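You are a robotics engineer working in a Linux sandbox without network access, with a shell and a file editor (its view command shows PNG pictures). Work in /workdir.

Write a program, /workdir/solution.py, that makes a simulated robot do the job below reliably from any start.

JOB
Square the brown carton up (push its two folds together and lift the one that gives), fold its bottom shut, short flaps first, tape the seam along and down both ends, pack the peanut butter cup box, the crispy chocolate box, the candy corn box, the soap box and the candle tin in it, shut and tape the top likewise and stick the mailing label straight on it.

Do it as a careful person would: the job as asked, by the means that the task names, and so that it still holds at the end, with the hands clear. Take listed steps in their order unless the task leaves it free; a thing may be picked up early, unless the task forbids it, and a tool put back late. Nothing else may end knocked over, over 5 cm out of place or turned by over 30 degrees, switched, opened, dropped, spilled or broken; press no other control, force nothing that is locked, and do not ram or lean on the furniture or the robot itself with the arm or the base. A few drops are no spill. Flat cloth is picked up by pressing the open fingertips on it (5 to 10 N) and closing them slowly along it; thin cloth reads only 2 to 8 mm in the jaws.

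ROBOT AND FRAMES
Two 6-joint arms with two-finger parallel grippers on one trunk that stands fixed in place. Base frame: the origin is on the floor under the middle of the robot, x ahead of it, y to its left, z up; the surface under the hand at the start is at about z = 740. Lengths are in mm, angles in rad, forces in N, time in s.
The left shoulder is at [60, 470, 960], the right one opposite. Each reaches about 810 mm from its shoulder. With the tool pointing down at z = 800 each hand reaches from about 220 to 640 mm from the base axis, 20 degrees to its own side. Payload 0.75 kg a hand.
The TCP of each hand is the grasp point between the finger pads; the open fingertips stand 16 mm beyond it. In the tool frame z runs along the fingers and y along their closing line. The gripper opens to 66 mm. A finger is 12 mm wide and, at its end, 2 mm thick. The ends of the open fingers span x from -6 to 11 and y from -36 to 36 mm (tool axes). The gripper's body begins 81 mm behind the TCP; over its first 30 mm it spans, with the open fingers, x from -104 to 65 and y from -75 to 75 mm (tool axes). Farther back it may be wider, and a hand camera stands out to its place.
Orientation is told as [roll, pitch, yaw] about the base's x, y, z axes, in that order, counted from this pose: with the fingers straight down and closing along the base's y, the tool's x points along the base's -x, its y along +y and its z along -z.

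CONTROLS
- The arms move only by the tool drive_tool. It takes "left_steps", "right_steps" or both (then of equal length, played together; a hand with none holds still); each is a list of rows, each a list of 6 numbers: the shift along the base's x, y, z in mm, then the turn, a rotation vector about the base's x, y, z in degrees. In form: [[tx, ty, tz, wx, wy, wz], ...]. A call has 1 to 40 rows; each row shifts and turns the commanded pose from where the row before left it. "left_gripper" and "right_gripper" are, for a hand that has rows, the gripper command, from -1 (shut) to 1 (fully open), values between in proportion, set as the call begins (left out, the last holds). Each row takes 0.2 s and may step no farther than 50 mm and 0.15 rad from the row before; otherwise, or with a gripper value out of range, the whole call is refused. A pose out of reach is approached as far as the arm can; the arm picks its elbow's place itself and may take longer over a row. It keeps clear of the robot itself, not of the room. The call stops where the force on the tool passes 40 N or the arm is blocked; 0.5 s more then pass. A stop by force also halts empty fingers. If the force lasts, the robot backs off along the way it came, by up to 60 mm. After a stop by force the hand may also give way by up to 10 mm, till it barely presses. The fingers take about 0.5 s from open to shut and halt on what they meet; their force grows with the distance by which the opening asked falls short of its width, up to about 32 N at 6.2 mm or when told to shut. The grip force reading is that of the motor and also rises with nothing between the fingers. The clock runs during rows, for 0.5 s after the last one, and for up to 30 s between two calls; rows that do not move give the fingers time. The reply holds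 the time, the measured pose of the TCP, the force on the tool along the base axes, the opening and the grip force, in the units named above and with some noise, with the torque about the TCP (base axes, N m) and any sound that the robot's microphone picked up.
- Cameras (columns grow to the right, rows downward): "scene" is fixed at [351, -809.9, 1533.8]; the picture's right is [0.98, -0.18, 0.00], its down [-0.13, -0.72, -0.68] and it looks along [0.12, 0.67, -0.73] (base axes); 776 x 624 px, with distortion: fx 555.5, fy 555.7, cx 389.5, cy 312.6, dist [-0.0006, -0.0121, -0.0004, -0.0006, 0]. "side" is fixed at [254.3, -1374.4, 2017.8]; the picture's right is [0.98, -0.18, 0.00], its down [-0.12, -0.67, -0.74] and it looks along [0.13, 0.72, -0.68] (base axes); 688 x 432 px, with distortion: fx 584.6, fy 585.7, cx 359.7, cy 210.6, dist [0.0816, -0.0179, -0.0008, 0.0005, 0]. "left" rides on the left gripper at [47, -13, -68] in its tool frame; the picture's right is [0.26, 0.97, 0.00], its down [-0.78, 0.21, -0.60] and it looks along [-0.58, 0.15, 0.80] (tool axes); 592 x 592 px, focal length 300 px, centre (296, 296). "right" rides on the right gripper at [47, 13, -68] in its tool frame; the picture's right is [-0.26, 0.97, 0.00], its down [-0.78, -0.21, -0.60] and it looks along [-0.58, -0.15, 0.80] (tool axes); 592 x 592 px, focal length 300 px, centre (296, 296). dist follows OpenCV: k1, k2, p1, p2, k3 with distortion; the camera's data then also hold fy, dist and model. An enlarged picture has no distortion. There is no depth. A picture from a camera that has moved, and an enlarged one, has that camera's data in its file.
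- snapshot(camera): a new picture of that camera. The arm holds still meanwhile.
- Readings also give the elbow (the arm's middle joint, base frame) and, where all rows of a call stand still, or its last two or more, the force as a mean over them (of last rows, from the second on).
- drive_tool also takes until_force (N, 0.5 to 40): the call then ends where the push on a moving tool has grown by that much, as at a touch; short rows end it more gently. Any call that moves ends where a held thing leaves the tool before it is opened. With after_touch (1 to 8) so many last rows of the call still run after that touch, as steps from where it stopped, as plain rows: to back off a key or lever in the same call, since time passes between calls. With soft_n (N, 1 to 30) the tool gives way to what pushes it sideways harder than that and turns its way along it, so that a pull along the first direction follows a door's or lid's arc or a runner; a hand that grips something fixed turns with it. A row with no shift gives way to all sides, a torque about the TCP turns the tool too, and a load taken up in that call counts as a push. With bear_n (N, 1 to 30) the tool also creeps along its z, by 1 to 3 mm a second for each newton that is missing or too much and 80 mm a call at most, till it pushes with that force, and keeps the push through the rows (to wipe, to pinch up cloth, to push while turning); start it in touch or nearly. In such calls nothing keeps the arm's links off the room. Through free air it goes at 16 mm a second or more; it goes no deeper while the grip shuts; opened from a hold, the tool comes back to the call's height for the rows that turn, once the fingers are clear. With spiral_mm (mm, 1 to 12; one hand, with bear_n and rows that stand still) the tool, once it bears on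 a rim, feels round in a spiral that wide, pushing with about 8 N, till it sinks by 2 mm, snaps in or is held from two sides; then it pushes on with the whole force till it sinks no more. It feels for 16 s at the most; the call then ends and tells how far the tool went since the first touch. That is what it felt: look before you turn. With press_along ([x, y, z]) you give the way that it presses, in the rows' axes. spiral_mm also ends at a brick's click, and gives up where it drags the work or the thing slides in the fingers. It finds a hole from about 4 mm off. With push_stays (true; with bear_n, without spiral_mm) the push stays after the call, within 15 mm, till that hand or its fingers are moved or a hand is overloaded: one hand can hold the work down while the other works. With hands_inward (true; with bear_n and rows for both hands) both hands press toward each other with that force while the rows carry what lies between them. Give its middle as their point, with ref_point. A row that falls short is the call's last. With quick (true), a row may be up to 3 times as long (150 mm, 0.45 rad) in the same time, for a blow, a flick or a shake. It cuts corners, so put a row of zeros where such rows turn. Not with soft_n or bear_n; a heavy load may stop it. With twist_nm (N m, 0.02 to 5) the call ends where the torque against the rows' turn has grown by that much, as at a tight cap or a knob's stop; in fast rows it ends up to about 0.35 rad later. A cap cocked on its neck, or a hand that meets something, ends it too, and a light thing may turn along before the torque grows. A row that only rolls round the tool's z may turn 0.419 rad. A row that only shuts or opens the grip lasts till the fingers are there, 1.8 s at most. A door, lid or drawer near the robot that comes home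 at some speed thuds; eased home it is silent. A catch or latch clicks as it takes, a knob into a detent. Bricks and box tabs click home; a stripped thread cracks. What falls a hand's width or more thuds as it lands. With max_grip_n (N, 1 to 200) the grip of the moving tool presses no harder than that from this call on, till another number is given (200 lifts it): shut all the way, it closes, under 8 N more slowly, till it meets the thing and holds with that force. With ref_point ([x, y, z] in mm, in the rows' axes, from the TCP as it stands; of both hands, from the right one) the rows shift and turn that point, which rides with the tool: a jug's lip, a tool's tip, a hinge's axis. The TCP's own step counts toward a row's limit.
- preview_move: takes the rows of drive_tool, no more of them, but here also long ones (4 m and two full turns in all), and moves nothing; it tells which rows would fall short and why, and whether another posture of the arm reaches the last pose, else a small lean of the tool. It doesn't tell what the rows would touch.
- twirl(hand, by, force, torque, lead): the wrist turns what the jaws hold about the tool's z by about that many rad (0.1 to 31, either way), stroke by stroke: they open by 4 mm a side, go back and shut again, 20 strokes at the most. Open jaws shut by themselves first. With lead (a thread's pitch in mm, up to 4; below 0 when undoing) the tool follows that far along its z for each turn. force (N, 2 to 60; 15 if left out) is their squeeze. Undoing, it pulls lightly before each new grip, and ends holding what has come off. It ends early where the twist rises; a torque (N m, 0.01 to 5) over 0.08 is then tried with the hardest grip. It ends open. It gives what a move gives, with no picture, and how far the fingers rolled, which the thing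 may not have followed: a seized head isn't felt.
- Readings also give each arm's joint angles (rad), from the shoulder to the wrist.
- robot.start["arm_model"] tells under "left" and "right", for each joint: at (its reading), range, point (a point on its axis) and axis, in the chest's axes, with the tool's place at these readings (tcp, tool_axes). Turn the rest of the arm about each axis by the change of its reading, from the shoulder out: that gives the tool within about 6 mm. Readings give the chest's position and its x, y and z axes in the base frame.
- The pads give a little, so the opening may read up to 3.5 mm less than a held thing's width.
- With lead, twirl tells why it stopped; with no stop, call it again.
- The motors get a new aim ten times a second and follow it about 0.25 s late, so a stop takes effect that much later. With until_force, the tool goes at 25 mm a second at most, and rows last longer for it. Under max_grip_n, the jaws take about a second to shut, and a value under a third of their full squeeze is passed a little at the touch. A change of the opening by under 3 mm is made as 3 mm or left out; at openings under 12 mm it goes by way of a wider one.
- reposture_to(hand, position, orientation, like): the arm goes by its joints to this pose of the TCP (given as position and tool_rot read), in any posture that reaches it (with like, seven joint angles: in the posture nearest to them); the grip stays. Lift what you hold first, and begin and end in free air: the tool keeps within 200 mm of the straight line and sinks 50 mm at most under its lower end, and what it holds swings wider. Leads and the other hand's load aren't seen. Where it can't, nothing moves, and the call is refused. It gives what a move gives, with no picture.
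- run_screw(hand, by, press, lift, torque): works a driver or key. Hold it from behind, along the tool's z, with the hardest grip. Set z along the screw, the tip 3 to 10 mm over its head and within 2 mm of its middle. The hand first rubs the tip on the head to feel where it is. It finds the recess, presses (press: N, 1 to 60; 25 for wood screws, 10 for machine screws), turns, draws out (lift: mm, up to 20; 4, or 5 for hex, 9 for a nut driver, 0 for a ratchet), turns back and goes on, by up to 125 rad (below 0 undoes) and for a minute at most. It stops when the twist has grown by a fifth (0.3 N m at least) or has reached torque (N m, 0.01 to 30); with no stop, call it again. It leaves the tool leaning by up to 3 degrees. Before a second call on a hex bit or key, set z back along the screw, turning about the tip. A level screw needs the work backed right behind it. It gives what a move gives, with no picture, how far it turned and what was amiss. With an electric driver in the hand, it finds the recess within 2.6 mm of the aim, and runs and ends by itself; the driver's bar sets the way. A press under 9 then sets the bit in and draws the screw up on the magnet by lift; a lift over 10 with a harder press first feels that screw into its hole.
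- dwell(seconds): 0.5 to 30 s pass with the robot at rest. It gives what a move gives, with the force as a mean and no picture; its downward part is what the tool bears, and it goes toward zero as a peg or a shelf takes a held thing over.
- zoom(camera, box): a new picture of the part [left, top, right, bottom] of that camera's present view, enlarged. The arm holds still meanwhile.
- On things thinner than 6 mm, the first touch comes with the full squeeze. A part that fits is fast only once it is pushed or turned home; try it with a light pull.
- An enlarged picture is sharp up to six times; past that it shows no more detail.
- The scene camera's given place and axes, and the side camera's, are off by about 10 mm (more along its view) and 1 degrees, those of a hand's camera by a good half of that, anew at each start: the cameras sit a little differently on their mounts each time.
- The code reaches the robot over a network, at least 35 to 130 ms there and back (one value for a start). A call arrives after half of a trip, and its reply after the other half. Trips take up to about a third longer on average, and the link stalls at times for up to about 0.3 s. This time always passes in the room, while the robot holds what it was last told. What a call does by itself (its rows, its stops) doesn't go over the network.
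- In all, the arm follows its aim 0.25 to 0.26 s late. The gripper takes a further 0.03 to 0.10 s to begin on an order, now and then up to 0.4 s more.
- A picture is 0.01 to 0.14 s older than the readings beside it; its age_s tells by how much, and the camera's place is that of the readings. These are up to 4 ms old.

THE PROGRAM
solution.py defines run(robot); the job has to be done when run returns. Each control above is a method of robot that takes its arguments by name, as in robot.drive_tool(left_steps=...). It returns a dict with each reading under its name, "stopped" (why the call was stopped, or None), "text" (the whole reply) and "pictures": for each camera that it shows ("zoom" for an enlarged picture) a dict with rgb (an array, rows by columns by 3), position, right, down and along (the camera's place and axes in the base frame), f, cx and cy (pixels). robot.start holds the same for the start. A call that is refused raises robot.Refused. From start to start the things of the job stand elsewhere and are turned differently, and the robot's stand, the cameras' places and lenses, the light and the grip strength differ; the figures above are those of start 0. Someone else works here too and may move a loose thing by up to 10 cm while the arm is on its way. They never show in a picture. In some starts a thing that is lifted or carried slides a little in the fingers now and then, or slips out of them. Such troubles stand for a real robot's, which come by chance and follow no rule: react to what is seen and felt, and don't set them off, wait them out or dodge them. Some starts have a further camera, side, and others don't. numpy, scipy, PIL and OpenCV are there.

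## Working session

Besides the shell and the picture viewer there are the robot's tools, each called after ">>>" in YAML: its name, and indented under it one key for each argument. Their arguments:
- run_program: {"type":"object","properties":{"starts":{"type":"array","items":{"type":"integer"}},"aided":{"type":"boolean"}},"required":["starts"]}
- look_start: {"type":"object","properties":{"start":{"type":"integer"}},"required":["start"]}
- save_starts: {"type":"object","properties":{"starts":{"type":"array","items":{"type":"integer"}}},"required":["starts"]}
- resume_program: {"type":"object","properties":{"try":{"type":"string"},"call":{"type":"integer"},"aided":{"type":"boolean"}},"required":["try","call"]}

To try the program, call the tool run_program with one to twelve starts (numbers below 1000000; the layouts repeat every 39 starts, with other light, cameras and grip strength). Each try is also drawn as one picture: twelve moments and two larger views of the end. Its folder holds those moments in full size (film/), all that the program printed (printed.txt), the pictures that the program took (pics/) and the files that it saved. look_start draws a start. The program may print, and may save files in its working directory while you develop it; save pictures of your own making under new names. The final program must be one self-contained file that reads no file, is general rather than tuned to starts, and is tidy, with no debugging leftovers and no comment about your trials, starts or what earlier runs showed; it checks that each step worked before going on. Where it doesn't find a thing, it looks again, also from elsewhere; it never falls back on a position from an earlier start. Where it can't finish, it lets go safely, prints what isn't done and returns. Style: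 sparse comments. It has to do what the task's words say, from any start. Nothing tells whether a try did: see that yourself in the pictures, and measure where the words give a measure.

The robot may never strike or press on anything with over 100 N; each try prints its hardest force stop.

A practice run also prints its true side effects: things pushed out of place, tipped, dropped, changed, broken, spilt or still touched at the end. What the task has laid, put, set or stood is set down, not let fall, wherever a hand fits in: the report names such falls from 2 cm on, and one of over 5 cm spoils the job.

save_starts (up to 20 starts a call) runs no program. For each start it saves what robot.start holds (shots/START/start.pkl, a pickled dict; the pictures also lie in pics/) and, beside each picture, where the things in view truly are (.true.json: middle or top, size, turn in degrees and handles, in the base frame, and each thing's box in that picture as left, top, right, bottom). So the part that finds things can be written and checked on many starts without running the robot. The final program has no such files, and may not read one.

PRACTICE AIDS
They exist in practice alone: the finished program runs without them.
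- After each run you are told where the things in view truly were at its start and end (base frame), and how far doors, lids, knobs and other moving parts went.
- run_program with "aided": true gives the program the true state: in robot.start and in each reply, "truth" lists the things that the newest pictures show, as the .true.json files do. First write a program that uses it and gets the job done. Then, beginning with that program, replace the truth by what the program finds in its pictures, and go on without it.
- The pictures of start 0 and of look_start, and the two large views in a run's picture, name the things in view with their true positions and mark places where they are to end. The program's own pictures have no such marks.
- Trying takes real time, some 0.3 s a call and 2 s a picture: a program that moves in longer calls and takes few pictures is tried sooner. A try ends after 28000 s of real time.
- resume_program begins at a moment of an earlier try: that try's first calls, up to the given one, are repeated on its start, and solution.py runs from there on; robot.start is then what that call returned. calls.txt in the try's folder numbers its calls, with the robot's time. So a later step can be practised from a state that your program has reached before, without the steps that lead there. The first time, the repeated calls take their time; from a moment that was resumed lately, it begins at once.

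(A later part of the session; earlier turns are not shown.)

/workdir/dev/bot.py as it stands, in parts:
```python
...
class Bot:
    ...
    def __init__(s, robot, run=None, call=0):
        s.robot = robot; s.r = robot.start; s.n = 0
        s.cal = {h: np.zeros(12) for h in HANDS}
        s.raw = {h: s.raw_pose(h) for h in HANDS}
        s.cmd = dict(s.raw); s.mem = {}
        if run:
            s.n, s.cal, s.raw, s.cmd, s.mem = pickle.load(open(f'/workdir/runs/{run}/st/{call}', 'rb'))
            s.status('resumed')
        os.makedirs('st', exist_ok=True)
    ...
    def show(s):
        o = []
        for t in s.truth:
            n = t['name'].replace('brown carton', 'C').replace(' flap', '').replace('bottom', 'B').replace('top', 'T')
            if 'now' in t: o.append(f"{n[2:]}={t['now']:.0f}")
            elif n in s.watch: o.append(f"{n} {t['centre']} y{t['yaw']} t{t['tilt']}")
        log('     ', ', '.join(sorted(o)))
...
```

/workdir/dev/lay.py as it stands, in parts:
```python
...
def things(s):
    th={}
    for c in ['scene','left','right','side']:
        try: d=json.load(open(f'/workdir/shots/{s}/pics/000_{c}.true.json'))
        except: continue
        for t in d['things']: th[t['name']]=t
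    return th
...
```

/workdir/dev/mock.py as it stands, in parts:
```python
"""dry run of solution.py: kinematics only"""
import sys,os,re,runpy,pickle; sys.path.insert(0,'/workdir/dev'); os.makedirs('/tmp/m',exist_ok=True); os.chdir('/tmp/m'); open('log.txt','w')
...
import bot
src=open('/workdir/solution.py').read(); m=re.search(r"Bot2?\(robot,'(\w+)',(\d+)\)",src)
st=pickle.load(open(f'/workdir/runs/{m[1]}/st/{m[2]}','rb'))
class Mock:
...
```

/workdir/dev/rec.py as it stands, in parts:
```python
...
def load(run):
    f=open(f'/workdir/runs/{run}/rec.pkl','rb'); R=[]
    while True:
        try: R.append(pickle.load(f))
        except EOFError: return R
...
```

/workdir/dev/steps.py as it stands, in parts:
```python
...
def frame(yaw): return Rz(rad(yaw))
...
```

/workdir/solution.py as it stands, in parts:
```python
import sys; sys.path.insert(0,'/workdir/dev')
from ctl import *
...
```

```bash
cd /workdir/runs; for r in 033 035 042 045 047 048 053; do echo "=== $r"; tail -n +3 ${r}_start16/solution.py; done; cut -c1-200 053_start16/log.txt
```

```text
=== 033
def run(robot):
    b=Bot(robot,'032_start16',169); b.watch=['black tape gun','C']
    T=Taper(b,(406,-9),64); G,st,n,t,c,roll=T.G,T.st,T.n,T.t,T.c,T.roll
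    b.mem['way']=(-155,870,2,0,0)
    roll((-136,866,2,2,0),track=[n,Z]); st('press',cam='side')
    roll((-136,925,5,2,0),track=[n,Z]); st('up',cam='side')
    roll((-133,946,10,1,0),(-112,946,14,2,0),(-105,941.5,15,2.5,2),(-80,941.5,18,2.5,4),(-20,941.5,25,2.5,4)); st('top',r=200,cam='side'); hp(b,'left')
    RL=aim(-n*np.sin(.7)-Z*np.cos(.7),y=-t)
    b.go(left=(b.cmd['left'][0]+Z*30+t*30,b.cmd['left'][1]))
    b.go(left=tip(c+68*n+60*t+960*Z,RL)); b.go(left=tip(c+68*n+945*Z,RL)); b.settle('left')
    b.go(left=tip(c+68*n+929*Z,RL,-5*Z),speed=6,track=[n,t]); st('held',r=200)
    roll((100,941.5,45,2.5,4)); st('top2',r=200)
    roll((123,941.5,45,2.5,2),(137,937,45,1,1)); st('corner',r=200)
    roll((137,915,45,-2,1),(136,866,46,-2,1)); st('down',r=200); b.peek('down',at=roller(b),r=150,cam='side')
=== 035
def run(robot):
    b=Bot(robot,'033_start16',186); b.watch=['black tape gun','C']
    T=Taper(b,(400,-9),64); G,st,n,t,c,roll=T.G,T.st,T.n,T.t,T.c,T.roll
    b.mem['way']=(132,937,45,0,0)
    roll((150,940,43,0,0),track=[n,Z,t]); st('out',r=150,cam='side')
    roll((147,915,45,0,0),track=[n,Z,t]); st('round',r=150,cam='side')
    roll((136,912,45,-1.5,0),track=[n,Z]); st('press',r=150,cam='side')
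    roll((136,866,46,-1.5,0),track=[n,Z]); st('down',r=150,cam='side')
    roll((136,866,35,-1.5,0),track=[n,Z]); st('35',r=150,cam='side')
    roll((139,866,25,-1.5,0),track=[n,Z]); st('25',r=150,cam='side')
    roll((170,866,25,0,0),track=[n,Z]); st('off',r=150,cam='side')
    roll((170,970,10,0,0),speed=15,track=[n,Z]); st('away',r=250,cam='side')
    b.go(left=(b.cmd['left'][0]+Z*60+n*50,b.cmd['left'][1])); b.peek('end',at=c+850*Z,r=200); b.peek('end',at=c+850*Z,r=200,cam='side')
=== 042
def run(robot):
    b=Bot(robot,'039_start16',241)
    c=vec(395,8,0); psi=81
    b.go(**{h:(b.cmd[h][0]+Z*50,b.cmd[h][1]) for h in HANDS})
    P=long_pinch(c,psi,916,out=70)
    for h in HANDS: b.repose(h,P[h])
    b.go(**long_pinch(c,psi,916,out=45),left_gripper=0.3,right_gripper=0.3); b.settle(*HANDS); b.status('pre')
    b.go(**long_pinch(c,psi,916),speed=10); b.status('in'); b.grips(-1); b.status('shut')
    c1=vec(385,25,0)
    b.follow(**both([long_pinch(c,psi,926,splay=9)]+[long_pinch(c+(c1-c)*f,psi*(1-f),926,splay=9) for f in np.linspace(0,1,11)[1:]]+[long_pinch(c1,0,916,splay=9)]),speed=12,track=BLIND); b.status('yawed'); b.wait(4); b.tr()
    b.grips(.6); b.go(**long_pinch(c1,0,916,splay=6,out=50),track=BLIND)
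    b.go(right=(vec(330,-280,1000),R0),left=(vec(420,250,1000),b.cmd['left'][1])); b.peek('out',at=(400,0,880),r=250)
    c=vec(385,25,0); psi=0
    if b.truth:
        f,k=b.thing('brown carton'),b.thing('brown carton back wall'); psi=f['yaw']-90-1.15; c=vec(*f['centre'])+frame(psi+2.3*0)@X*86.5
        if k: c=(vec(*f['centre'])+vec(*k['centre']))/2
    log('carton',c,psi); b.mem['carton']=(c,psi); b.wait(.5)
=== 045
def run(robot):
    b=Bot(robot,'044_start16',384)
    c=vec(382,0.5,0); psi=-1.2; F=frame(psi); n,t=axes(psi); hz=839
    A=short_arc(c,F,hz,0,8)
    b.swing(**{h:(A[h][0][0]+SIDE[h]*t*25+Z*70,A[h][0][1]) for h in HANDS},left_gripper=-.3,right_gripper=-.3)
    b.go(**{h:(A[h][0][0]+SIDE[h]*t*18,A[h][0][1]) for h in HANDS}); b.settle(*HANDS); b.status('pre')
    b.follow(**short_arc(c,F,hz,0,45),track=[n]); b.status('45'); b.tr()
    b.follow(**short_arc(c,F,hz,45,102),track=[n]); b.status('102'); b.tr()
    b.follow(right=short_arc(c,F,hz,102,150)['right'],track=[n]); b.status('150'); b.tr()
    b.wait(10); b.peek('150',at=(400,0,850),r=250)
    b.follow(right=short_arc(c,F,hz,150,102)['right'],track=BLIND); b.follow(**short_arc(c,F,hz,102,60),track=BLIND)
    b.go(**{h:(b.cmd[h][0]+Z*75+SIDE[h]*t*40,b.cmd[h][1]) for h in HANDS}); b.tr()
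    b.swing(**long_pinch(c,psi,916,out=55),left_gripper=0.3,right_gripper=0.3); b.settle(*HANDS); b.status('pre'); b.tr()
    b.go(**long_pinch(c,psi,916),speed=10); b.status('in'); b.grips(-1); b.status('shut'); b.tr()
    c1=vec(405,-15,0); p1=62
    b.go(**long_pinch(c,psi,930),track=BLIND); b.status('up'); b.tr()
    b.follow(**both([long_pinch(c+(c1-c)*f,psi+(p1-psi)*f,930) for f in np.linspace(0,1,9)[1:]]),speed=12,track=BLIND); b.status('yawed'); b.tr()
    b.go(**long_pinch(c1,p1,917),track=BLIND); b.grips(.6); b.go(**long_pinch(c1,p1,917,out=50),track=BLIND)
    b.peek('yawed',at=(400,0,850),r=250); log([b.thing('brown carton'+k) and b.thing('brown carton'+k)['centre'] for k in ('',' back wall',' left wall',' right wall')]); b.wait(.5)
=== 047
def run(robot):
    b=Bot(robot,'045_start16',414); b.watch=['black tape gun','C']
    c=vec(398,-13,0); psi=61.7; n,t=axes(psi); hz=843
    RB=aim(-t*np.sin(rad(62))-Z*np.cos(rad(62)),x=-Z)
    def B(a,f=0,out=0,side=0):
        A=rad(a); m=-t*np.cos(A)-Z*np.sin(A)
        return tip(c+66*n+t*(121.5-46*np.sin(A))+Z*(839+46*np.cos(A))-m*(4+out),RB,m*f-side*n)
    R=long_arc3('right',c,psi,hz,[0],out=20)[0]
    b.go(**{h:(b.cmd[h][0]+Z*25+SIDE[h]*n*40,b.cmd[h][1]) for h in HANDS})
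    b.swing(left=(B(55)[0]+t*110+Z*70,RB),right=(R[0]-n*10+Z*60,R[1]),left_gripper=.55,right_gripper=1)
    b.go(left=B(55,out=25),right=R); b.settle(*HANDS); b.status('pre')
    b.follow(left=[B(55),B(70,1),B(85,2),B(98,2.5)],speed=8,track=[n]); b.status('B'); b.peek('B',at=(400,0,850),r=250)
    A=np.arange(0,46,7.5)
    b.follow(right=long_arc3('right',c,psi,hz,A),left=[B(98,2.5,side=min(2,a/5)) for a in A],track=dict(right=[t],left=BLIND)); b.status('45'); b.tr()
    A=np.arange(52.5,91,7.5)
    b.follow(right=long_arc3('right',c,psi,hz,A),left=[B(98,2.5,side=2*np.cos(rad(a))) for a in A],track=dict(right=[t],left=BLIND)); b.status('90'); b.peek('90',at=(400,0,850),r=250)
    L=long_arc3('left',c,psi,hz,[0],out=20)[0]
    b.follow(left=[B(80),(B(80)[0]+t*100+Z*40,RB),(B(80)[0]+t*100+Z*70+n*90,RB)],track=BLIND); b.status('away'); b.tr()
    b.swing(left=(L[0]+n*25+Z*30,L[1]),left_gripper=1); b.go(left=L); b.settle('left')
    A=np.arange(0,46,7.5)
    b.follow(left=long_arc3('left',c,psi,hz,A),right=[long_arc3('right',c,psi,hz,[90],side=min(2,a/5))[0] for a in A],track=dict(left=[t],right=BLIND)); b.status('45'); b.tr()
    A=np.arange(52.5,91,7.5)
    b.follow(left=long_arc3('left',c,psi,hz,A),right=[long_arc3('right',c,psi,hz,[90],side=2*np.cos(rad(a)))[0] for a in A],track=dict(left=[t],right=BLIND)); b.status('90'); b.peek('90',at=(400,0,850),r=250)
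    b.wait(10)
    b.follow(**{h:long_arc3(h,c,psi,hz,[80,70,60,50,40],press=-2) for h in HANDS},track=BLIND)
    b.go(**{h:(b.cmd[h][0]+Z*50+SIDE[h]*n*30,b.cmd[h][1]) for h in HANDS}); b.peek('free',at=(400,0,850),r=250); b.wait(.5)
=== 048
def run(robot):
    b=Bot(robot,'047_start16',439); b.watch=['black tape gun','C']
    T=Taper(b,(398,-17),61.3); G,st,n,t,c,roll=T.G,T.st,T.n,T.t,T.c,T.roll
    top=845
    ro=vec(598,-382,775); F=frame(-1)
    Rg=F@rot(Y,-38)@R0@Rz(np.pi); g=ro+F@vec(-184,33,-9)
    RL=aim(-t*0.5-Z*0.866,y=n)
    b.go(**{h:(b.cmd[h][0]+Z*50,b.cmd[h][1]) for h in HANDS})
    b.swing(left=tip(c+70*t+(top+100)*Z,RL),right=(vec(400,-343,960),R0),left_gripper=1,right_gripper=1)
    b.go(left=tip(c+70*t+(top+56)*Z,RL)); b.settle('left')
    b.go(left=tip(c+70*t+top*Z,RL,-5*Z),speed=6,track=[n,t]); b.status('straddle'); b.tr()
    b.repose('right',(g+Z*110,Rg)); b.status('flipped'); log(b.q('right').round(2).tolist())
    b.go(right=(g+Z*45,Rg),speed=10); b.settle('right')
    b.go(right=(g,Rg),speed=8); b.settle('right'); b.status('down')
    b.grip('right',-1,5,max_grip_n=200); b.status('grip')
    p,R=b.pose('right'); b.mem['gun']=(vec(132.1,34.4,133.7),Rot.from_matrix([[0.652,0,0.758],[0,-1,0],[0.758,0,-0.652]]).as_matrix()); b.mem['loadright']=(4.1,R.T@vec(60,15,0))
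    b.shift('right',vec(0,0,140),speed=10); b.status('lift'); hp(b,'right')
    b.joints(right=[ik('right',*G(-200,top-20,5)[:2])],turn=.07); b.settle('right'); st('vert',r=280); hp(b,'right')
    b.mem['pointright']=b.mem['gun'][0]
    b.go(right=G(-155,top-66,2),speed=8); b.settle('right'); st('near',r=200)
    b.mem['way']=(-155,top-66,2,0,0); z=top+12.5
    roll((-136,top-68,2,3,0),track=[n,Z]); st('press',cam='side')
    roll((-136,top-40,3,3,0),track=[n,Z]); st('mid',cam='side')
    roll((-136,top-10,5,3,0),track=[n,Z]); st('up',cam='side')
    roll((-137,z+4,10,0,0),track=[n,Z]); st('over',cam='side')
    roll((-112,z+4,14,1,0),(-108,z,15,2,2),(-85,z,18,2.5,4),(-45,z,25,2.5,4)); roll((-45,z,25,0,4));  st('top',r=200,cam='side')
    RL=aim(-n*np.sin(.7)-Z*np.cos(.7),y=-t)
    b.go(left=(b.cmd['left'][0]+Z*30+t*30,b.cmd['left'][1]))
    b.go(left=tip(c+68*n+60*t+(top+31)*Z,RL)); b.go(left=tip(c+68*n+(top+16)*Z,RL)); b.settle('left')
    b.go(left=tip(c+68*n+top*Z,RL,-5*Z),speed=6,track=[n,t]); st('held',r=200)
    roll((-35,z,26,2,4),(30,z,36,2,4)); st('top1',r=200)
    roll((90,z,45,2,4)); st('top2',r=200)
    roll((120,z,45,1.5,2)); st('top3',r=200)
    roll((150,z,44,0,0),track=[n]); st('out',r=150)
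    roll((147,top-14,45,0,0),track=[n,Z,t]); st('round',r=150)
    roll((136,top-15,45,-2,0),track=[n,Z]); st('press',r=150)
    roll((136,top-66,46,-2,0),track=[n,Z]); st('down',r=150)
    roll((136,top-66,33,-2,0),track=[n,Z]); st('35',r=150)
    roll((170,top-66,28,0,0),track=[n,Z]); 
    roll((170,top+50,10,0,0),speed=15,track=[n,Z]); st('away',r=250,cam='side')
    b.go(left=(b.cmd['left'][0]+Z*60+n*50,b.cmd['left'][1])); b.go(left=(vec(380,260,1020),R0)); b.peek('end',at=c+800*Z,r=200); b.peek('end',at=c+800*Z,r=200,cam='side'); b.wait(.5)
=== 053
def run(robot):
    b=Bot2(robot,'050_start16',474); b.watch=['black tape gun','C']
    s=pickle.load(open('/workdir/runs/048_start16/st/445','rb')); pa,Ra=s[2]['right']; pm,Rm=fk('right',s[4]['qright'])
    b.raw['right']=(b.raw['right'][0]+pm-pa,b.raw['right'][1]@Ra.T@Rm); b.untrim('right')
    T=Taper2(b,(397.5,-17),60.5); G,st,n,t,c,roll=T.G,T.st,T.n,T.t,T.c,T.roll
    top=845; z=top+12.5
    roll((-125,z+15,25,0,0),speed=12,track=BLIND); roll((-118,z+6,30,0,0),track=[n,t])
    roll((-118,z,30,0,2),tag='2N'); roll((-100,z,30,0,2)); roll((-100,z,30,0,4),tag='4N'); roll((-70,z,30,0,4)); roll((-70,z,30,0,6),tag='6N'); roll((-45,z,30,0,6)); roll((-45,z,30,0,0),(-45,z+15,30,0,0),tag='up')
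    b.go(left=(b.cmd['left'][0]+Z*30+t*30,b.cmd['left'][1])); b.go(left=(vec(400,250,1000),R0)); b.peek('a',at=c+840*Z,r=170,cam='side')
    for u,phi,F in ((-28,80,2.5),(2,70,2.5),(32,60,2.5),(62,45,0.8),(92,45,1.6)):
        roll((u,z+12,phi,0,0),speed=10,track=[n,t]); roll((u,z+5,phi,0,0),track=[n,t,Z]); roll((u,z,phi,0,F),tag='in'); roll((u+24,z,phi,0,F),tag='   roll'); roll((u+24,z,phi,0,0),(u+24,z+15,phi,0,0),track=BLIND,tag='up')
        b.peek('b',at=c+840*Z,r=170,show=False)
    b.wait(.5)
[474] resumed t=888.3 | l [332.9  17.4 847.3] e[-3.7  0.8  2.3] r0.7 F[ 0.4  0.5 10.7] o65.5 | r [ 607.1 -113.9 1043.6] e[-0.6 -5.  -3.2] r1.3 F[-3.1 -1.1 -6.5] o21.8
[475]  t,n,z [-131.1   -1.4  866.1] phi 26.7 felt [ 3.8 -7.7 12.4] read [-1.5  8.5 -2.2] trim [0. 0. 0.] 21.8 
[476]  t,n,z [-126.1   -0.9  861.6] phi 32.5 felt [ 3.3 -6.3  9.7] read [-0.2  8.2 -3.7] trim [5.7 0.6 0. ] 21.8 
[477] 2N t,n,z [-125.8   -5.5  852.8] phi 32.7 felt [ 2.2 -5.6  9.2] read [-2.1  1.3 -1. ] trim [5.7 4.5 0. ] 21.8 
[478]  t,n,z [-122.3  -11.3  855.7] phi 33.8 felt [ 1.  -6.9  6.7] read [-3.5 -0.7 -3.5] trim [ 5.7 12.4  0. ] 21.8 
[479] 4N t,n,z [-100.4   10.4  858.5] phi 31.7 felt [ 2.5 -6.5 10.5] read [-1.5 -4.4  3.5] trim [5.7 5.1 0. ] 21.8 rip
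[480]  t,n,z [-73.   -2.4 858.9] phi 32.4 felt [ 3.  -9.1 12.2] read [-1.4  2.5  2.4] trim [5.7 6.8 0. ] 21.8 rip, rip
[481] 6N t,n,z [-68.9  -0.4 856.7] phi 31.2 felt [ 2.6 -8.1 12.5] read [-1.4  1.1  4.1] trim [5.7 7.1 0. ] 22.0 
[482]  t,n,z [-46.7   0.1 856.8] phi 31.1 felt [ 1.5 -8.  10.4] read [-1.9 -5.5  6.6] trim [5.7 7.1 0. ] 22.0 rip
[483] up t,n,z [-51.8   4.5 872.1] phi 33.1 felt [ 1.6 -4.   6.8] read [-1.2 -0.1 -6.4] trim [5.7 3.9 0. ] 21.8 
      C [355.0, -92.0, 792.0] y150.0 t90, back T=90, back wall=92, black tape gun [417.0, -21.0, 1020.0] y-36.0 t87, front B=90, front T=90, left T=90, left wall=88, right T=90, right wall=88
[487]  t,n,z [-23.5  10.4 889.8] phi 84.1 felt [ 0.4 -1.2  2.7] read [-2.9 -4.9 -1.6] trim [ 2.5 -3.3  0. ] 21.8 
[488]  t,n,z [-26.2   4.  876.1] phi 83.7 felt [ 0.4 -1.1  2.6] read [ 1.4  1.4 -3.6] trim [ 1.3 -6.1 -9.5] 21.8 
[489] in t,n,z [-28.4  -8.  854.3] phi 82.4 felt [ 0.9 -3.4  5.5] read [0.2 0.1 1. ] trim [ 1.3 -0.5 -9.5] 22.0 
[490]    roll t,n,z [ -6.8  -3.4 853.2] phi 82.6 felt [ 0.3 -2.9  5. ] read [-3.  -4.6  1.4] trim [ 1.3  1.9 -9.5] 21.8 
[491] up t,n,z [ -5.    8.8 871.9] phi 84.4 felt [ 0.1 -0.5  2.3] read [ 1.9  3.8 -7.2] trim [ 1.3  1.9 -9.5] 21.8 
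[493]  t,n,z [ -3.    9.2 872.2] phi 75.0 felt [ 0.4 -1.2  3. ] read [ 3.9  5.8 -6.1] trim [ 4.8 -4.5 -9.5] 21.8 
[494]  t,n,z [  2.8   5.5 866.2] phi 74.3 felt [ 0.3 -1.2  2.8] read [-0.   0.6 -3.6] trim [  4.3  -8.4 -12.1] 21.8 
[495] in t,n,z [  3.6  -6.5 853.5] phi 74.0 felt [ 0.9 -3.9  6.4] read [1.1 2.2 2.8] trim [  4.3  -3.8 -12.1] 22.0 
[496]    roll t,n,z [ 24.   -7.  852.7] phi 72.7 felt [ 0.1 -3.6  5.4] read [-4.5 -4.8  1.1] trim [  4.3   1.1 -12.1] 22.0 
[497] up t,n,z [ 23.1   9.  876.8] phi 74.5 felt [ 0.2 -1.2  2.9] read [-1.1  0.4 -6.1] trim [  4.3   1.1 -12.1] 21.8 
[499]  t,n,z [ 25.9   9.  868.9] phi 65.0 felt [ 0.4 -1.4  3.3] read [ 3.8  6.3 -7.2] trim [  8.5  -5.2 -12.1] 21.8 
[500]  t,n,z [ 31.9   2.3 860.4] phi 64.5 felt [ 0.4 -1.8  3.2] read [ 1.3  3.5 -4.5] trim [  8.6  -6.9 -10.7] 21.8 
[501] in t,n,z [ 33.8  -4.6 855.8] phi 64.4 felt [ 0.7 -5.   7.2] read [1.5 4.8 3.2] trim [  8.6  -3.7 -10.7] 22.0 snap, rip
[502]    roll t,n,z [ 56.3  -6.6 854.6] phi 63.0 felt [-0.  -4.5  6. ] read [-3.6 -5.3  1.2] trim [  8.6   1.  -10.7] 22.0 
[503] up t,n,z [ 54.6   7.4 875.7] phi 64.4 felt [ 0.3 -1.3  3. ] read [-0.7 -0.4 -6.4] trim [  8.6   1.  -10.7] 21.8 
[505]  t,n,z [ 56.2   6.5 865. ] phi 49.8 felt [ 0.5 -2.5  4.3] read [ 2.8  5.3 -6.1] trim [ 12.6  -3.6 -10.7] 21.8 
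[506]  t,n,z [ 59.9   3.4 859.8] phi 49.8 felt [ 0.3 -2.8  4.3] read [ 1.9  3.6 -2.4] trim [14.1 -6.  -8.8] 21.8 
[507] in t,n,z [ 60.2   1.1 858.9] phi 50.3 felt [ 0.3 -4.5  6.1] read [1.8 4.2 1.2] trim [14.1 -6.7 -8.8] 21.8 rip
[508]    roll t,n,z [ 85.5  -4.6 859.3] phi 49.2 felt [ 0.1 -3.3  4.9] read [-3.2 -5.3 -3. ] trim [14.1 -3.5 -8.8] 21.8 
[509] up t,n,z [ 86.    2.5 879.5] phi 49.1 felt [ 0.2 -3.2  4.3] read [-1.5 -2.4 -5.9] trim [14.1 -3.5 -8.8] 21.8 
[511]  t,n,z [ 94.8   2.4 879.4] phi 48.7 felt [ 0.2 -3.2  4.3] read [-2.8 -5.1 -5.1] trim [12.2 -5.3 -8.8] 21.8 
[512]  t,n,z [ 91.7   2.3 866.1] phi 49.0 felt [ 0.4 -2.6  4.2] read [ 1.2  0.3 -2.5] trim [ 12.4  -6.9 -11.3] 21.8 
[513] in t,n,z [ 89.9  -2.2 859.1] phi 49.8 felt [ 0.3 -5.1  7. ] read [3.1 3.5 4.7] trim [ 12.4  -5.4 -11.3] 21.8 rip
[514]    roll t,n,z [111.8  -3.8 858.2] phi 49.3 felt [-0.5 -4.4  5.7] read [-3.2 -5.9 -0.8] trim [ 12.4  -2.7 -11.3] 21.8 
[515] up t,n,z [114.3   4.2 878.1] phi 49.1 felt [-0.  -2.9  4.1] read [-1.8 -3.6 -5.5] trim [ 12.4  -2.7 -11.3] 21.8 
```

```bash
mkdir -p /workdir/src && cd /workdir && cat > src/a_geometry.py <<'E'
"""Squares, tapes, packs and labels the carton with both arms. Lengths in mm, angles in degrees (joints in rad)."""
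import itertools

import cv2
import numpy as np
from scipy.optimize import least_squares
from scipy.spatial.transform import Rotation


class Trouble(Exception):
    """A step did not work."""


# ---------------------------------------------------------------- geometry

X, Y, Z = np.eye(3)
ZERO = np.zeros(3)
HANDS = ('left', 'right')
SIDE = {'left': 1, 'right': -1}
DOWN = np.diag([-1.0, 1.0, -1.0])
norm = np.linalg.norm


def vec(*values):
    return np.array(values, float)


def unit(v):
    return np.asarray(v, float) / norm(v)


def sin(degrees):
    return np.sin(np.radians(degrees))


def cos(degrees):
    return np.cos(np.radians(degrees))


def wrap(degrees, period=360):
    return (degrees + period / 2) % period - period / 2


def cross(a, b):
    return np.array([a[1] * b[2] - a[2] * b[1], a[2] * b[0] - a[0] * b[2], a[0] * b[1] - a[1] * b[0]])


def from_rotvec(w):
    return cv2.Rodrigues(np.asarray(w, float))[0]


def to_rotvec(R):
    return Rotation.from_matrix(R).as_rotvec()


def rot(axis, degrees):
    return from_rotvec(unit(axis) * np.radians(degrees))


def aim(z, x=None, y=None):
    """Tool axes with the fingers along z and the x or y axis as near as can be to the one given."""
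    z = unit(z)
    y = unit(cross(z, x) if y is None else y - z * (y @ z))
    return np.column_stack([cross(y, z), y, z])


def steps(first, last, size):
    return np.linspace(first, last, max(1, int(np.ceil(abs(last - first) / size))) + 1)


class Pose:
    """Place and axes of the TCP, with the force that the hand is to exert."""

    def __init__(self, p, R, F=ZERO):
        self.p, self.R, self.F = np.asarray(p, float), R, np.asarray(F, float)

    def __add__(self, shift):
        return Pose(self.p + shift, self.R, self.F)

    def at(self, point):
        return self.p + self.R @ point

    def back(self, distance):
        return Pose(self.p - distance * self.R[:, 2], self.R)


TIP = vec(4, 0, 16)


def placed(p, R, F=ZERO, point=TIP):
    """The pose that puts a point of the tool at p."""
    return Pose(p - R @ point, R, F)


# ---------------------------------------------------------------- arm model

SHOULDER = {h: vec(60, 470 * SIDE[h], 960) for h in HANDS}
MIRROR = {'left': vec(-1, 1, 1, -1, 1, -1), 'right': np.ones(6)}
LOWEST = vec(-3.054, -1.815, 0.035, -3.054, -1.833, -3.054)
HIGHEST = vec(3.054, 1.222, 3.107, 3.054, 2.199, 3.054)
UPPER_ARM, FOREARM, WRIST, REACH = vec(60, 0, 300), 300, 200, 590
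STIFFNESS = vec(70, 300, 230, 60, 100, 8) * 1e3
FRICTION = vec(3, 11.5, 8.3, 4, 4.8, 4) / 1e3
SAG = vec(0, 39, 19, 86, 20, 0) / 1e6


def chain(hand, q):
    """TCP, tool axes, and a point and the direction of each joint's axis."""
    q = q * MIRROR[hand]
    frames = [np.eye(3)]
    for axis, angle in zip((Z, Y, Y, Z, Y, Z), q):
        frames.append(frames[-1] @ from_rotvec(axis * angle))
    shoulder = SHOULDER[hand]
    elbow = shoulder + frames[2] @ UPPER_ARM
    wrist = elbow + FOREARM * frames[3][:, 2]
    axes = np.array([frame[:, k] for frame, k in zip(frames[1:], (2, 1, 1, 2, 1, 2))]) * MIRROR[hand][:, None]
    return wrist + WRIST * frames[6][:, 2], frames[6], np.array([shoulder, shoulder, elbow, wrist, wrist, wrist]), axes


def forward(hand, q):
    return Pose(*chain(hand, q)[:2])


def stretch(hand, pose):
    return norm(pose.at(-WRIST * Z) - SHOULDER[hand])


def inverse(hand, pose, near=None):
    """Joint angles, in the wrist posture nearest to the given ones; out of reach the arm is straight."""
    w = pose.at(-WRIST * Z) - SHOULDER[hand]
    upper = norm(UPPER_ARM)
    d = np.clip(norm(w), 60, upper + FOREARM - 0.5)
    slope = np.arctan2(np.hypot(w[0], w[1]), w[2])
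    q1 = np.arctan2(w[1], w[0])
    q2 = slope - np.arccos((upper ** 2 + d * d - FOREARM ** 2) / (2 * upper * d)) - np.arctan2(*UPPER_ARM[::2])
    q3 = slope + np.arccos((FOREARM ** 2 + d * d - upper ** 2) / (2 * FOREARM * d)) - q2
    M = (from_rotvec(Z * q1) @ from_rotvec(Y * (q2 + q3))).T @ pose.R
    postures = [MIRROR[hand] * vec(q1, q2, q3, np.arctan2(s * M[1, 2], s * M[0, 2]),
                                   s * np.arccos(np.clip(M[2, 2], -1, 1)), np.arctan2(s * M[2, 1], -s * M[2, 0]))
                for s in (1, -1)]
    if near is None:
        return postures[0]
    for q in postures:
        q[3::2] += 2 * np.pi * np.round((near - q)[3::2] / (2 * np.pi))
    return min(postures, key=lambda q: np.abs(q - near).sum())


def joint_room(q):
    return min((q - LOWEST).min(), (HIGHEST - q).min())


def deflection(hand, q, loads):
    """How far the soft joints give under the arm's own weight and under (force, tool point) loads."""
    p, R, points, axes = chain(hand, q)
    weights = np.array([points[3]] * 3 + [p - 100 * R[:, 2]] * 3)
    total = -SAG * np.cross(axes, weights - points)[:, 2]
    for force, point in loads:
        total += np.cross(axes, p + R @ point - points) @ force / STIFFNESS
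    return total
E
cat > src/b_rig.py <<'E'


# ---------------------------------------------------------------- motion

class Arm:
    """Turns true poses into commands, allowing for the joints' offsets, softness and friction."""

    def __init__(self, hand, reply):
        self.hand = hand
        self.offsets, self.mount_error = np.zeros(6), np.zeros(6)
        self.point, self.loads = TIP, []
        self.read(reply)
        self.restart()

    def read(self, reply):
        self.angles = np.delete(reply[self.hand + '_joint angles'], 2)
        self.opening = reply[self.hand + '_opening']
        self.reading = Pose(reply[self.hand + '_position'],
                            Rotation.from_euler('xyz', reply[self.hand + '_tool_rot']).as_matrix() @ DOWN)

    def restart(self):
        self.sent, self.goal, self.q = self.reading, self.pose, self.angles + self.offsets
        self.lead, self.trim = np.zeros(6), ZERO

    @property
    def pose(self):
        return forward(self.hand, self.angles + self.offsets)

    @property
    def tip(self):
        return self.pose.at(self.point)

    @property
    def error(self):
        return self.goal.at(self.point) - self.tip

    def command(self, goal, q):
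        give = deflection(self.hand, q, self.loads + [(-goal.F, self.point)])
        return forward(self.hand, q - give + self.lead - self.offsets)

    def row(self, goal):
        q = inverse(self.hand, goal + self.trim, self.q)
        if joint_room(q) < -0.05 or stretch(self.hand, goal) > REACH + 16:
            raise Trouble(f'the {self.hand} hand cannot reach {goal.p.round()}')
        self.lead = np.where(np.abs(q - self.q) > 0.0015, FRICTION * np.sign(q - self.q), self.lead)
        self.goal, self.q = goal, q
        command = self.command(goal, q)
        row = np.r_[command.p - self.sent.p, np.degrees(to_rotvec(command.R @ self.sent.R.T))]
        row /= max(1, norm(row[:3]) / 49.5, norm(row[3:]) / 8.5)
        row = np.r_[row[:3].round(1), row[3:].round(2)]
        self.sent = Pose(self.sent.p + row[:3], from_rotvec(np.radians(row[3:])) @ self.sent.R)
        return row.tolist()

    def between(self, a, b, share):
        R = from_rotvec(to_rotvec(b.R @ a.R.T) * share) @ a.R
        start = a.at(self.point)
        return placed(start + (b.at(self.point) - start) * share, R, a.F + (b.F - a.F) * share, self.point)


def by_hand(make):
    return {h: make(h) for h in HANDS}


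class Rig:
    def __init__(self, robot):
        self.robot = robot
        self.arms = by_hand(lambda h: Arm(h, robot.start))
        self.heard = ''

    def call(self, control, **arguments):
        reply = getattr(self.robot, control)(**arguments)
        if control != 'snapshot':
            for arm in self.arms.values():
                arm.read(reply)
            self.heard += reply.get('heard') or ''
        return reply

    def drive(self, paths, **options):
        rows = {h + '_steps': [self.arms[h].row(goal) for goal in path] for h, path in paths.items()}
        stopped = self.call('drive_tool', **rows, **options)['stopped']
        if stopped:
            for h in paths:
                self.arms[h].restart()
            raise Trouble(stopped)

    def move(self, ways, speed=28, turn=6, **options):
        """Straight lines through the poses given for each hand; speed and turn are per row."""
        ways = {h: [self.arms[h].goal] + (way if isinstance(way, list) else [way]) for h, way in ways.items()}
        paths = {h: [] for h in ways}
        for i in range(1, max(map(len, ways.values()))):
            legs = {h: (way[min(i, len(way)) - 1], way[min(i, len(way) - 1)]) for h, way in ways.items()}
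            count = int(np.ceil(max(max(norm(b.p - a.p) / speed, norm(b.F - a.F) / 2.5, 0.1,
                                        np.degrees(norm(to_rotvec(b.R @ a.R.T))) / turn) for a, b in legs.values())))
            for h, leg in legs.items():
                paths[h] += [self.arms[h].between(*leg, (k + 1) / count) for k in range(count)]
        for i in range(0, max(map(len, paths.values())), 40):
            self.drive({h: path[i:i + 40] for h, path in paths.items()}, **options)

    def swing(self, goals, turn=7.5, **options):
        """A move by the joints, into the usual wrist posture."""
        spans = {h: (self.arms[h].q, inverse(h, goal)) for h, goal in goals.items()}
        shares = steps(0, 1, 0.08 / max(np.abs(b - a).max() + 1e-6 for a, b in spans.values()))[1:]
        for h in goals:
            self.arms[h].trim = ZERO
        self.move({h: [forward(h, a + (b - a) * s) for s in shares] for h, (a, b) in spans.items()}, 42, turn, **options)

    def reposture(self, hand, goal, near=None):
        arm = self.arms[hand]
        q = inverse(hand, goal, near)
        arm.lead, arm.trim = np.zeros(6), ZERO
        command = arm.command(goal, q)
        position, angles = command.p.round(1), Rotation.from_matrix(command.R @ DOWN).as_euler('xyz').round(4)
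        reply = self.call('reposture_to', hand=hand, position=position.tolist(), orientation=angles.tolist(),
                          like=np.insert(q - arm.offsets, 2, 0).round(3).tolist())
        arm.goal, arm.q = goal, inverse(hand, goal, arm.angles)
        arm.sent = Pose(position, Rotation.from_euler('xyz', angles).as_matrix() @ DOWN)
        if reply['stopped']:
            arm.restart()
            raise Trouble(reply['stopped'])

    def correct(self, hand, axes=np.eye(3), gain=0.7):
        """Takes a part of the present error along the given axes into the coming rows."""
        arm, axes = self.arms[hand], np.reshape(axes, (-1, 3))
        arm.trim = np.clip(arm.trim + gain * axes.T @ (axes @ arm.error), -20, 20)

    def settle(self, hands, tolerance=2.0, axes=np.eye(3)):
        for _ in range(3):
            off = [h for h in hands if norm(np.reshape(axes, (-1, 3)) @ self.arms[h].error) > tolerance]
            if not off:
                return
            for h in off:
                self.correct(h, axes)
            self.drive({h: [self.arms[h].goal] for h in off})

    def shift(self, shifts, **options):
        self.move({h: Pose(self.arms[h].goal.p + shift, self.arms[h].goal.R) for h, shift in shifts.items()}, **options)

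    def grip(self, hands, opening, rows=2, **options):
        orders = {h + '_gripper': min(1.0, opening / 33 - 1) for h in hands}
        self.drive({h: [self.arms[h].goal] * rows for h in hands}, **orders, **options)

    def wait(self, seconds):
        self.call('dwell', seconds=seconds)
E
sed -n 1,12p runs/007_start16/calls.txt | cut -c1-200; python3 - <<'E'
import pickle
s=pickle.load(open('/workdir/shots/16/start.pkl','rb'))
print({k:(v if k not in('pictures','arm_model','text','truth') else '...') for k,v in s.items()})
print({k:v for k,v in s['pictures']['left'].items() if k!='rgb'})
E
```

```text
1 2.4 s drive_tool
2 2.6 s snapshot
3 2.8 s snapshot
4 4.7 s drive_tool
5 4.8 s snapshot
6 4.9 s snapshot
7 6.8 s drive_tool
8 6.9 s snapshot
9 7.1 s snapshot
10 9.3 s drive_tool
11 9.5 s snapshot
12 9.7 s snapshot
{'stopped': None, 'text': '...', 'time': 0.0, 'left_position': [348.3, 379.9, 1067.5], 'left_tool_rot': [0.002, 0.014, 0.0], 'left_force': [-0.1, 0.2, 0.4], 'left_ft_torque': [-0.04, -0.03, 0.04], 'left_opening': 66.0, 'left_grip_force': 0.1, 'left_joint angles': [0.302, -0.18, 0.0, 1.747, 0.002, 1.59, 0.3], 'left_elbow': [65.1, 469.1, 1265.9], 'right_position': [351.5, -3.3, 953.8], 'right_tool_rot': [-0.016, 0.01, 0.005], 'right_force': [-0.2, -0.8, -0.5], 'right_ft_torque': [-0.01, -0.03, 0.0], 'right_opening': 66.0, 'right_grip_force': 0.0, 'right_joint angles': [1.012, 0.791, 0.0, 0.698, 0.002, 1.672, 1.005], 'right_elbow': [195.0, -254.1, 1129.2], 'chest position': [0.2, -0.1, 960.0], 'chest axes': [[1.0, 0.0004, 0.0], [-0.0004, 1.0, 0.0], [0.0, 0.0, 1.0]], 'pictures': '...', 'arm_model': '...'}
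{'position': array([ 301.6,  367.4, 1136. ]), 'right': array([-0.2552,  0.9669,  0.0063]), 'down': array([0.784 , 0.2031, 0.5866]), 'along': array([ 0.5659,  0.1546, -0.8098]), 'f': 299.6, 'cx': 296.0, 'cy': 296.0, 'age_s': 0.026}
```

```bash
cd /workdir
cat > build.py <<'E'
"""build.py final | build.py <experiment file>"""
import sys,glob,shutil
src=''.join(open(f).read() for f in sorted(glob.glob('/workdir/src/*.py')))
open('/workdir/dev/sol.py','w').write(src)
if len(sys.argv)>1:
    if sys.argv[1]=='final': open('/workdir/solution.py','w').write(src)
    else: open('/workdir/solution.py','w').write("import sys; sys.path.insert(0,'/workdir/dev')\nfrom h import *\n"+open(sys.argv[1]).read())
E
cat > dev/h.py <<'E'
import sys,os,pickle,time
from sol import *
import sol
np.set_printoptions(precision=1, suppress=True, linewidth=220)
LOG=open('log.txt','a')
def log(*a): print(*a,file=LOG,flush=True)
Base=getattr(sol,'Job',Rig)
class Dev(Base):
    watch=['C']; verbose=False
    def __init__(s,robot,run=None,call=0,old=False):
        os.makedirs('st',exist_ok=True); s.count=call; s.truth=None; s.time=0
        if run and not old:
            d=pickle.load(open(f'/workdir/runs/{run}/st/{call}','rb')); s.__dict__.update(d); s.robot=robot
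        elif run:
            n,cal,raw,cmd,mem=pickle.load(open(f'/workdir/runs/{run}/st/{call}','rb')); Rig.__init__(s,robot); s.cams=mem['cams']; s.old=mem
            for h,a in s.arms.items(): a.offsets,a.mount_error=cal[h][:6],cal[h][6:]; a.restart()
        else:
            Base.__init__(s,robot)
            s.cams={c:{**{k:v for k,v in p.items() if k!='rgb'},'shape':p['rgb'].shape} for c,p in robot.start['pictures'].items()}
        s.reply=robot.start
    def save(s): pickle.dump({k:v for k,v in s.__dict__.items() if k not in('robot','reply','views')},open(f'st/{s.count}','wb'))
    def call(s,control,**k):
        if s.count and not os.path.exists(f'st/{s.count}'): s.save()
        r=Base.call(s,control,**k); s.count+=1
        if 'time' in r and control!='snapshot': s.reply=r; s.time=r['time']
        if r.get('truth'): s.truth=r['truth']
        if r.get('stopped'): log('STOP',s.count,r['stopped'][:110])
        if r.get('heard') and s.verbose: log('  heard',s.count,r['heard'])
        return r
    def status(s,tag='',hands=HANDS):
        t=f'[{s.count}] {tag} t={s.time}'
        for h in hands:
            a=s.arms[h]; t+=f' | {h[0]} {a.tip} e{-a.error} r{np.degrees(norm(to_rotvec(a.goal.R@a.pose.R.T))):.1f} F{np.array(s.reply.get(h+"_force",0))} o{a.opening}'
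        log(t)
    def peek(s,tag='',cam='scene',at=(430,0,830),r=330,show=True):
        c=s.cams[cam]; P=(vec(*at)-c['position'])@np.column_stack([c['right'],c['down'],c['along']]); u=P[:2]/P[2]*c['f']+(c['cx'],c['cy']); k=r*c['f']/norm(P); H,W=c['shape'][:2]
        box=[int(max(0,u[0]-k)),int(max(0,u[1]-k*.8)),int(min(W,u[0]+k)),int(min(H,u[1]+k*.8))]
        if not os.path.exists(f'st/{s.count}'): s.save()
        r=s.robot.zoom(camera=cam,box=box); s.count+=1
        cv2.imwrite(f'p{s.count:03d}_{tag}.png',r['pictures']['zoom']['rgb'][:,:,::-1]); s.truth=r.get('truth')
        if show and s.truth: s.show()
    def show(s):
        o=[]
        for t in s.truth:
            n=t['name'].replace('brown carton','C').replace(' flap','').replace('bottom','B').replace('top','T')
            if 'now' in t: o.append(f"{n[2:]}={t['now']:.0f}")
            elif n in s.watch: o.append(f"{n} {t['centre']} y{t['yaw']} t{t['tilt']}")
        log('     ',', '.join(sorted(o)))
    def tr(s,cam='scene'): s.call('snapshot',camera=cam); s.truth and s.show()
    def thing(s,name): return next((t for t in s.truth or () if t['name']==name),None)
    def hp(s,h,tag=''):
        r=s.call('snapshot',camera=h); cv2.imwrite(f'p{s.count:03d}_{h[0]}{tag}.png',r['pictures'][h]['rgb'][:,:,::-1])
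        a=s.arms[h]; pickle.dump((h,r['pictures'][h],a.angles,a.offsets,a.mount_error,r.get('truth')),open(f'view{s.count}.pkl','wb'))
E
cat > dev/mock2.py <<'E'
"""dry run of solution.py: kinematics only"""
import sys,os,re,runpy,pickle,shutil; sys.path.insert(0,'/workdir/dev'); shutil.rmtree('/tmp/m',True); os.makedirs('/tmp/m'); os.chdir('/tmp/m')
from h import *
import h as H, lay
src=open('/workdir/solution.py').read(); m=re.search(r"Dev\(robot,'(\w+)',(\d+)",src)
st=pickle.load(open(f'/workdir/runs/{m[1]}/st/{m[2]}','rb'))
class Mock:
    def __init__(s):
        s.t=0
        if isinstance(st,tuple): s.q={h:st[4].get('q'+h) if 'q'+h in st[4] else inverse(h,Pose(*st[2][h])) for h in HANDS}; s.cmd={h:forward(h,s.q[h]) for h in HANDS}
        else: s.q={h:st['arms'][h].angles for h in HANDS}; s.cmd={h:st['arms'][h].sent for h in HANDS}
        s.start=s.reply(); s.start['pictures']={}
    def reply(s):
        r=dict(time=round(s.t,1),stopped=None,text='')
        for h in HANDS:
            q=s.q[h] if 'B' not in globals() else B.arms[h].q-B.arms[h].offsets; P=forward(h,q)
            r.update({h+'_position':P.p,h+'_tool_rot':Rotation.from_matrix(P.R@DOWN).as_euler('xyz'),h+'_joint angles':np.insert(q,2,0),h+'_force':[0,0,0],h+'_opening':22})
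        return r
    def drive_tool(s,**k):
        out=''
        for h in HANDS:
            Q=[s.q[h]]; W=[0]
            for r in k.get(h+'_steps',[]):
                P=s.cmd[h]; s.cmd[h]=Pose(P.p+r[:3],from_rotvec(np.radians(r[3:]))@P.R); s.q[h]=inverse(h,s.cmd[h],s.q[h]); Q.append(s.q[h]); n=len(Q); W.append(stretch(h,s.cmd[h]))
            if len(Q)>1:
                Q=np.array(Q); d=np.abs(np.diff(Q,axis=0)).max(); mg=min(joint_room(q) for q in Q)
                if d>0.25 or mg<0.15 or max(W)>585 or '-v' in sys.argv: out+=f' {h} step {d:.2f} margin {mg:.2f} w {max(W):.0f} q {Q[-1].round(2).tolist()}'
        s.t+=n*.2+.5
        if out: print('  call',B.count+1,out)
        return s.reply()
    def dwell(s,seconds): s.t+=seconds; return s.reply()
    def reposture_to(s,hand,position,orientation,like):
        s.cmd[hand]=Pose(position,Rotation.from_euler('xyz',orientation).as_matrix()@DOWN); s.q[hand]=inverse(hand,s.cmd[hand],np.delete(like,2)); B.arms[hand].q=s.q[hand]+B.arms[hand].offsets; return s.reply()
def nop(s,*a,**k): s.count+=1; s.truth=list(lay.things(16).values())
Dev.peek=Dev.tr=Dev.hp=nop
init=Dev.__init__
def i2(s,*a,**k):
    global B; init(s,*a,**k); B=s
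Dev.__init__=i2
r=Mock(); runpy.run_path('/workdir/solution.py')['run'](r); print('mock ok',round(r.t))
E
mkdir -p exp; cat > exp/e1.py <<'E'
def run(robot):
    b=Dev(robot,'047_start16',439,old=True); b.watch=['black tape gun','C']; b.verbose=True
    L,R=b.arms['left'],b.arms['right']
    c=vec(398,-17,0); F=rot(Z,60.8); n,t=F@X,F@Y; top=845; K=np.array([t,n,Z])
    ro=vec(598,-382,775); Fg=rot(Z,-1)
    g=Pose(ro+Fg@vec(-184,33,-9),Fg@rot(Y,-38)@DOWN@rot(Z,180))
    RL=aim(-t*0.5-Z*0.866,y=n)
    b.reposture('left',placed(c+70*t+(top+130)*Z,RL)); b.reposture('right',R.goal+Z*60); b.reposture('right',g+Z*110); b.status('re')
    b.move(dict(left=placed(c+70*t+(top+56)*Z,RL),right=g+Z*45),speed=12,left_gripper=1,right_gripper=1); b.status('pre'); b.settle(HANDS); b.status('pre')
    b.move(dict(left=placed(c+70*t+top*Z,RL,-8*Z),right=g),speed=7); b.status('straddle'); b.settle(['right']); b.tr()
    b.grip(['right'],0,5,max_grip_n=200); b.status('grip')
    roller=vec(132.1,34.4,133.7); Gt=Rotation.from_matrix([[0.652,0,0.758],[0,-1,0],[0.758,0,-0.652]]).as_matrix()
    R.loads=[(-4.5*Z,vec(59,-11,43))]
    b.shift(dict(right=Z*140),speed=10); b.status('lift'); b.hp('right')
    def G(u,z,lean,F=ZERO,skew=12):
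        A=rot(t,-skew)@rot(-n,lean)@np.column_stack([-Z,-t,-n])
        return placed(c+u*t+z*Z,A@Gt.T,F,roller)
    def say(tag=''):
        A=R.pose.R@Gt; q=R.angles; d=q-inverse('right',R.sent,q)-deflection('right',q+R.offsets,R.loads)
        log(f'[{b.count}] {tag} tnz',K@(R.tip-c),'e',K@-R.error,'trim',K@R.trim,'lean %.1f'%np.degrees(np.arctan2(-A[:,0]@t,-A[2,0])),'dq',d*1000,R.opening,b.heard); b.heard=''
    b.swing(dict(right=G(-200,top+10,-15)),turn=4); R.point=roller; say('vert'); b.hp('right')
    z=top+12.5
    def roll(*way,tag='',axes=n,speed=5):
        b.move(dict(right=list(way)),speed=speed,turn=1.6); say(tag); b.correct('right',axes,.5)
    b.move(dict(right=G(-160,top-46,-28)),speed=10,turn=3); say('near'); b.settle(['right']); say('near')
    roll(G(-138,top-46,-28),G(-136,top-46,-28,2.5*t),tag='pressA',axes=[n,Z]); b.peek('A',at=R.tip,r=170,cam='side')
    roll(G(-136,top-25,-28,2.5*t),axes=[n,Z]); roll(G(-136,top-6,-28,2.5*t),axes=[n,Z])
    roll(G(-139,top-4,-28),G(-139,z+6,-20),G(-114,z+6,-5),tag='over',axes=[n,t])
    roll(G(-112,z,-4,-3.5*Z),tag='land')
    for u in (-85,-55): roll(G(u,z,np.interp(u,[-112,-55],[-4,15]),-3.5*Z))
    b.peek('top',at=R.tip,r=200,cam='side'); b.save()
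E
python3 build.py exp/e1.py && python3 dev/mock2.py
```

```text
mock ok 41
```

>>> resume_program:
  try: "047_start16"
  call: 439
  aided: true

```text
start 16: the program crashed; ended at 857 s after 19 calls; force stops 0; side effects: parcel gun is still touched; parcel back top is still touched; parcel front top is still touched; parcel gun does not stay where it was left; picture: runs/057_start16/film.png
truly, at the start (base frame, mm): brown carton middle [439.0, 75.0, 742.0], turned -90.0 degrees; peanut butter cup box middle [611.0, 437.0, 760.0], turned -6.0 degrees; brown carton inside top [394.0, 75.0, 828.0], turned -90.0 degrees; crispy chocolate box middle [601.0, 345.0, 759.0], turned -4.0 degrees; candy corn box middle [477.0, 452.0, 761.0], turned -9.0 degrees; soap box middle [472.0, 359.0, 761.0], turned -6.0 degrees; candle tin middle [384.0, 408.0, 764.0], turned -96.0 degrees; mailing label middle [464.0, -469.0, 821.0], turned -90.0 degrees; brown carton back bottom flap middle [345.0, -95.0, 752.0], turned to 0.0 degrees (shut 90.0, open 0.0); brown carton front bottom flap middle [345.0, 75.0, 742.0], turned to 0.0 degrees (shut 90.0, open 0.0); brown carton left bottom flap middle [349.0, 110.0, 749.0], turned to 0.0 degrees (shut 90.0, open 0.0); brown carton back wall middle [439.0, -95.0, 752.0], turned to 178.0 degrees (shut 90.0, open 0.0); brown carton right bottom flap middle [349.0, -130.0, 745.0], turned to -0.0 degrees (shut 90.0, open 0.0); brown carton left wall middle [439.0, 110.0, 749.0], turned to 2.0 degrees (shut 90.0, open 0.0); brown carton right wall middle [439.0, -130.0, 745.0], turned to 2.0 degrees (shut 90.0, open 0.0); brown carton back top flap middle [533.0, -95.0, 752.0], turned to 0.0 degrees (shut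 90.0, open 0.0)
truly, at the end (base frame, mm): brown carton middle [358.0, -94.0, 792.0], turned 151.0 degrees; mailing label middle [464.0, -469.0, 821.0], turned -90.0 degrees; brown carton right top flap middle [330.0, 23.0, 839.0], turned to 89.8 degrees (shut 90.0, open 0.0); black tape gun middle [604.0, -166.0, 882.0], turned 153.0 degrees; brown carton right wall middle [292.0, 43.0, 792.0], turned to 87.7 degrees (shut 90.0, open 0.0); brown carton back top flap middle [417.0, 23.0, 843.0], turned to 89.9 degrees (shut 90.0, open 0.0); brown carton front top flap middle [380.0, -57.0, 843.0], turned to 90.1 degrees (shut 90.0, open 0.0); brown carton back wall middle [438.0, 60.0, 792.0], turned to 92.3 degrees (shut 90.0, open 0.0); brown carton front bottom flap middle [380.0, -57.0, 742.0], turned to 90.0 degrees (shut 90.0, open 0.0); brown carton left top flap middle [466.0, -57.0, 839.0], turned to 90.3 degrees (shut 90.0, open 0.0); brown carton left wall middle [504.0, -77.0, 792.0], turned to 87.7 degrees (shut 90.0, open 0.0); carton leaflet middle [829.0, -10.0, 873.0], turned -90.0 degrees; tool board middle [459.0, -395.0, 743.0], turned -90.0 degrees; label feeder middle [490.0, -469.0, 783.0], turned -90.0 degrees; treat board middle [512.0, 403.0, 743.0], turned -96.0 degrees
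truly, parts that move: brown carton back bottom flap turns from 90 (shut) to 0 (open) degrees: 0 at the start, 0 to 0 on the way, 0 at the end; brown carton front bottom flap turns from 90 (shut) to 0 (open) degrees: 0 at the start, 0 to 90 on the way, 90 at the end; brown carton left bottom flap turns from 90 (shut) to 0 (open) degrees: 0 at the start, 0 to 0 on the way, 0 at the end; brown carton back wall turns from 90 (shut) to 0 (open) degrees: 178 at the start, 92.3 to 178 on the way, 92.3 at the end; brown carton right bottom flap turns from 90 (shut) to 0 (open) degrees: -0 at the start, -0 to -0 on the way, -0 at the end; brown carton left wall turns from 90 (shut) to 0 (open) degrees: 2 at the start, 2 to 87.7 on the way, 87.7 at the end; brown carton right wall turns from 90 (shut) to 0 (open) degrees: 2 at the start, 2 to 87.7 on the way, 87.7 at the end; brown carton back top flap turns from 90 (shut) to 0 (open) degrees: 0 at the start, 0 to 90.3 on the way, 89.9 at the end
Traceback (most recent call last):
  File "solution.py", line 29, in run
    roll(G(-136,top-25,-28,2.5*t),axes=[n,Z]); roll(G(-136,top-6,-28,2.5*t),axes=[n,Z])
    ~~~~^^^^^^^^^^^^^^^^^^^^^^^^^^^^^^^^^^^^^
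  File "solution.py", line 26, in roll
    b.move(dict(right=list(way)),speed=speed,turn=1.6); say(tag); b.correct('right',axes,.5)
    ~~~~~~^^^^^^^^^^^^^^^^^^^^^^^^^^^^^^^^^^^^^^^^^^^^
  File "/workdir/dev/sol.py", line 256, in move
    self.drive({h: path[i:i + 40] for h, path in paths.items()}, **options)
    ~~~~~~~~~~^^^^^^^^^^^^^^^^^^^^^^^^^^^^^^^^^^^^^^^^^^^^^^^^^^^^^^^^^^^^^
  File "/workdir/dev/sol.py", line 243, in drive
    raise Trouble(stopped)
sol.Trouble: stopped in row 5 (right hand): the arm was blocked; the commanded pose is now the measured one
```

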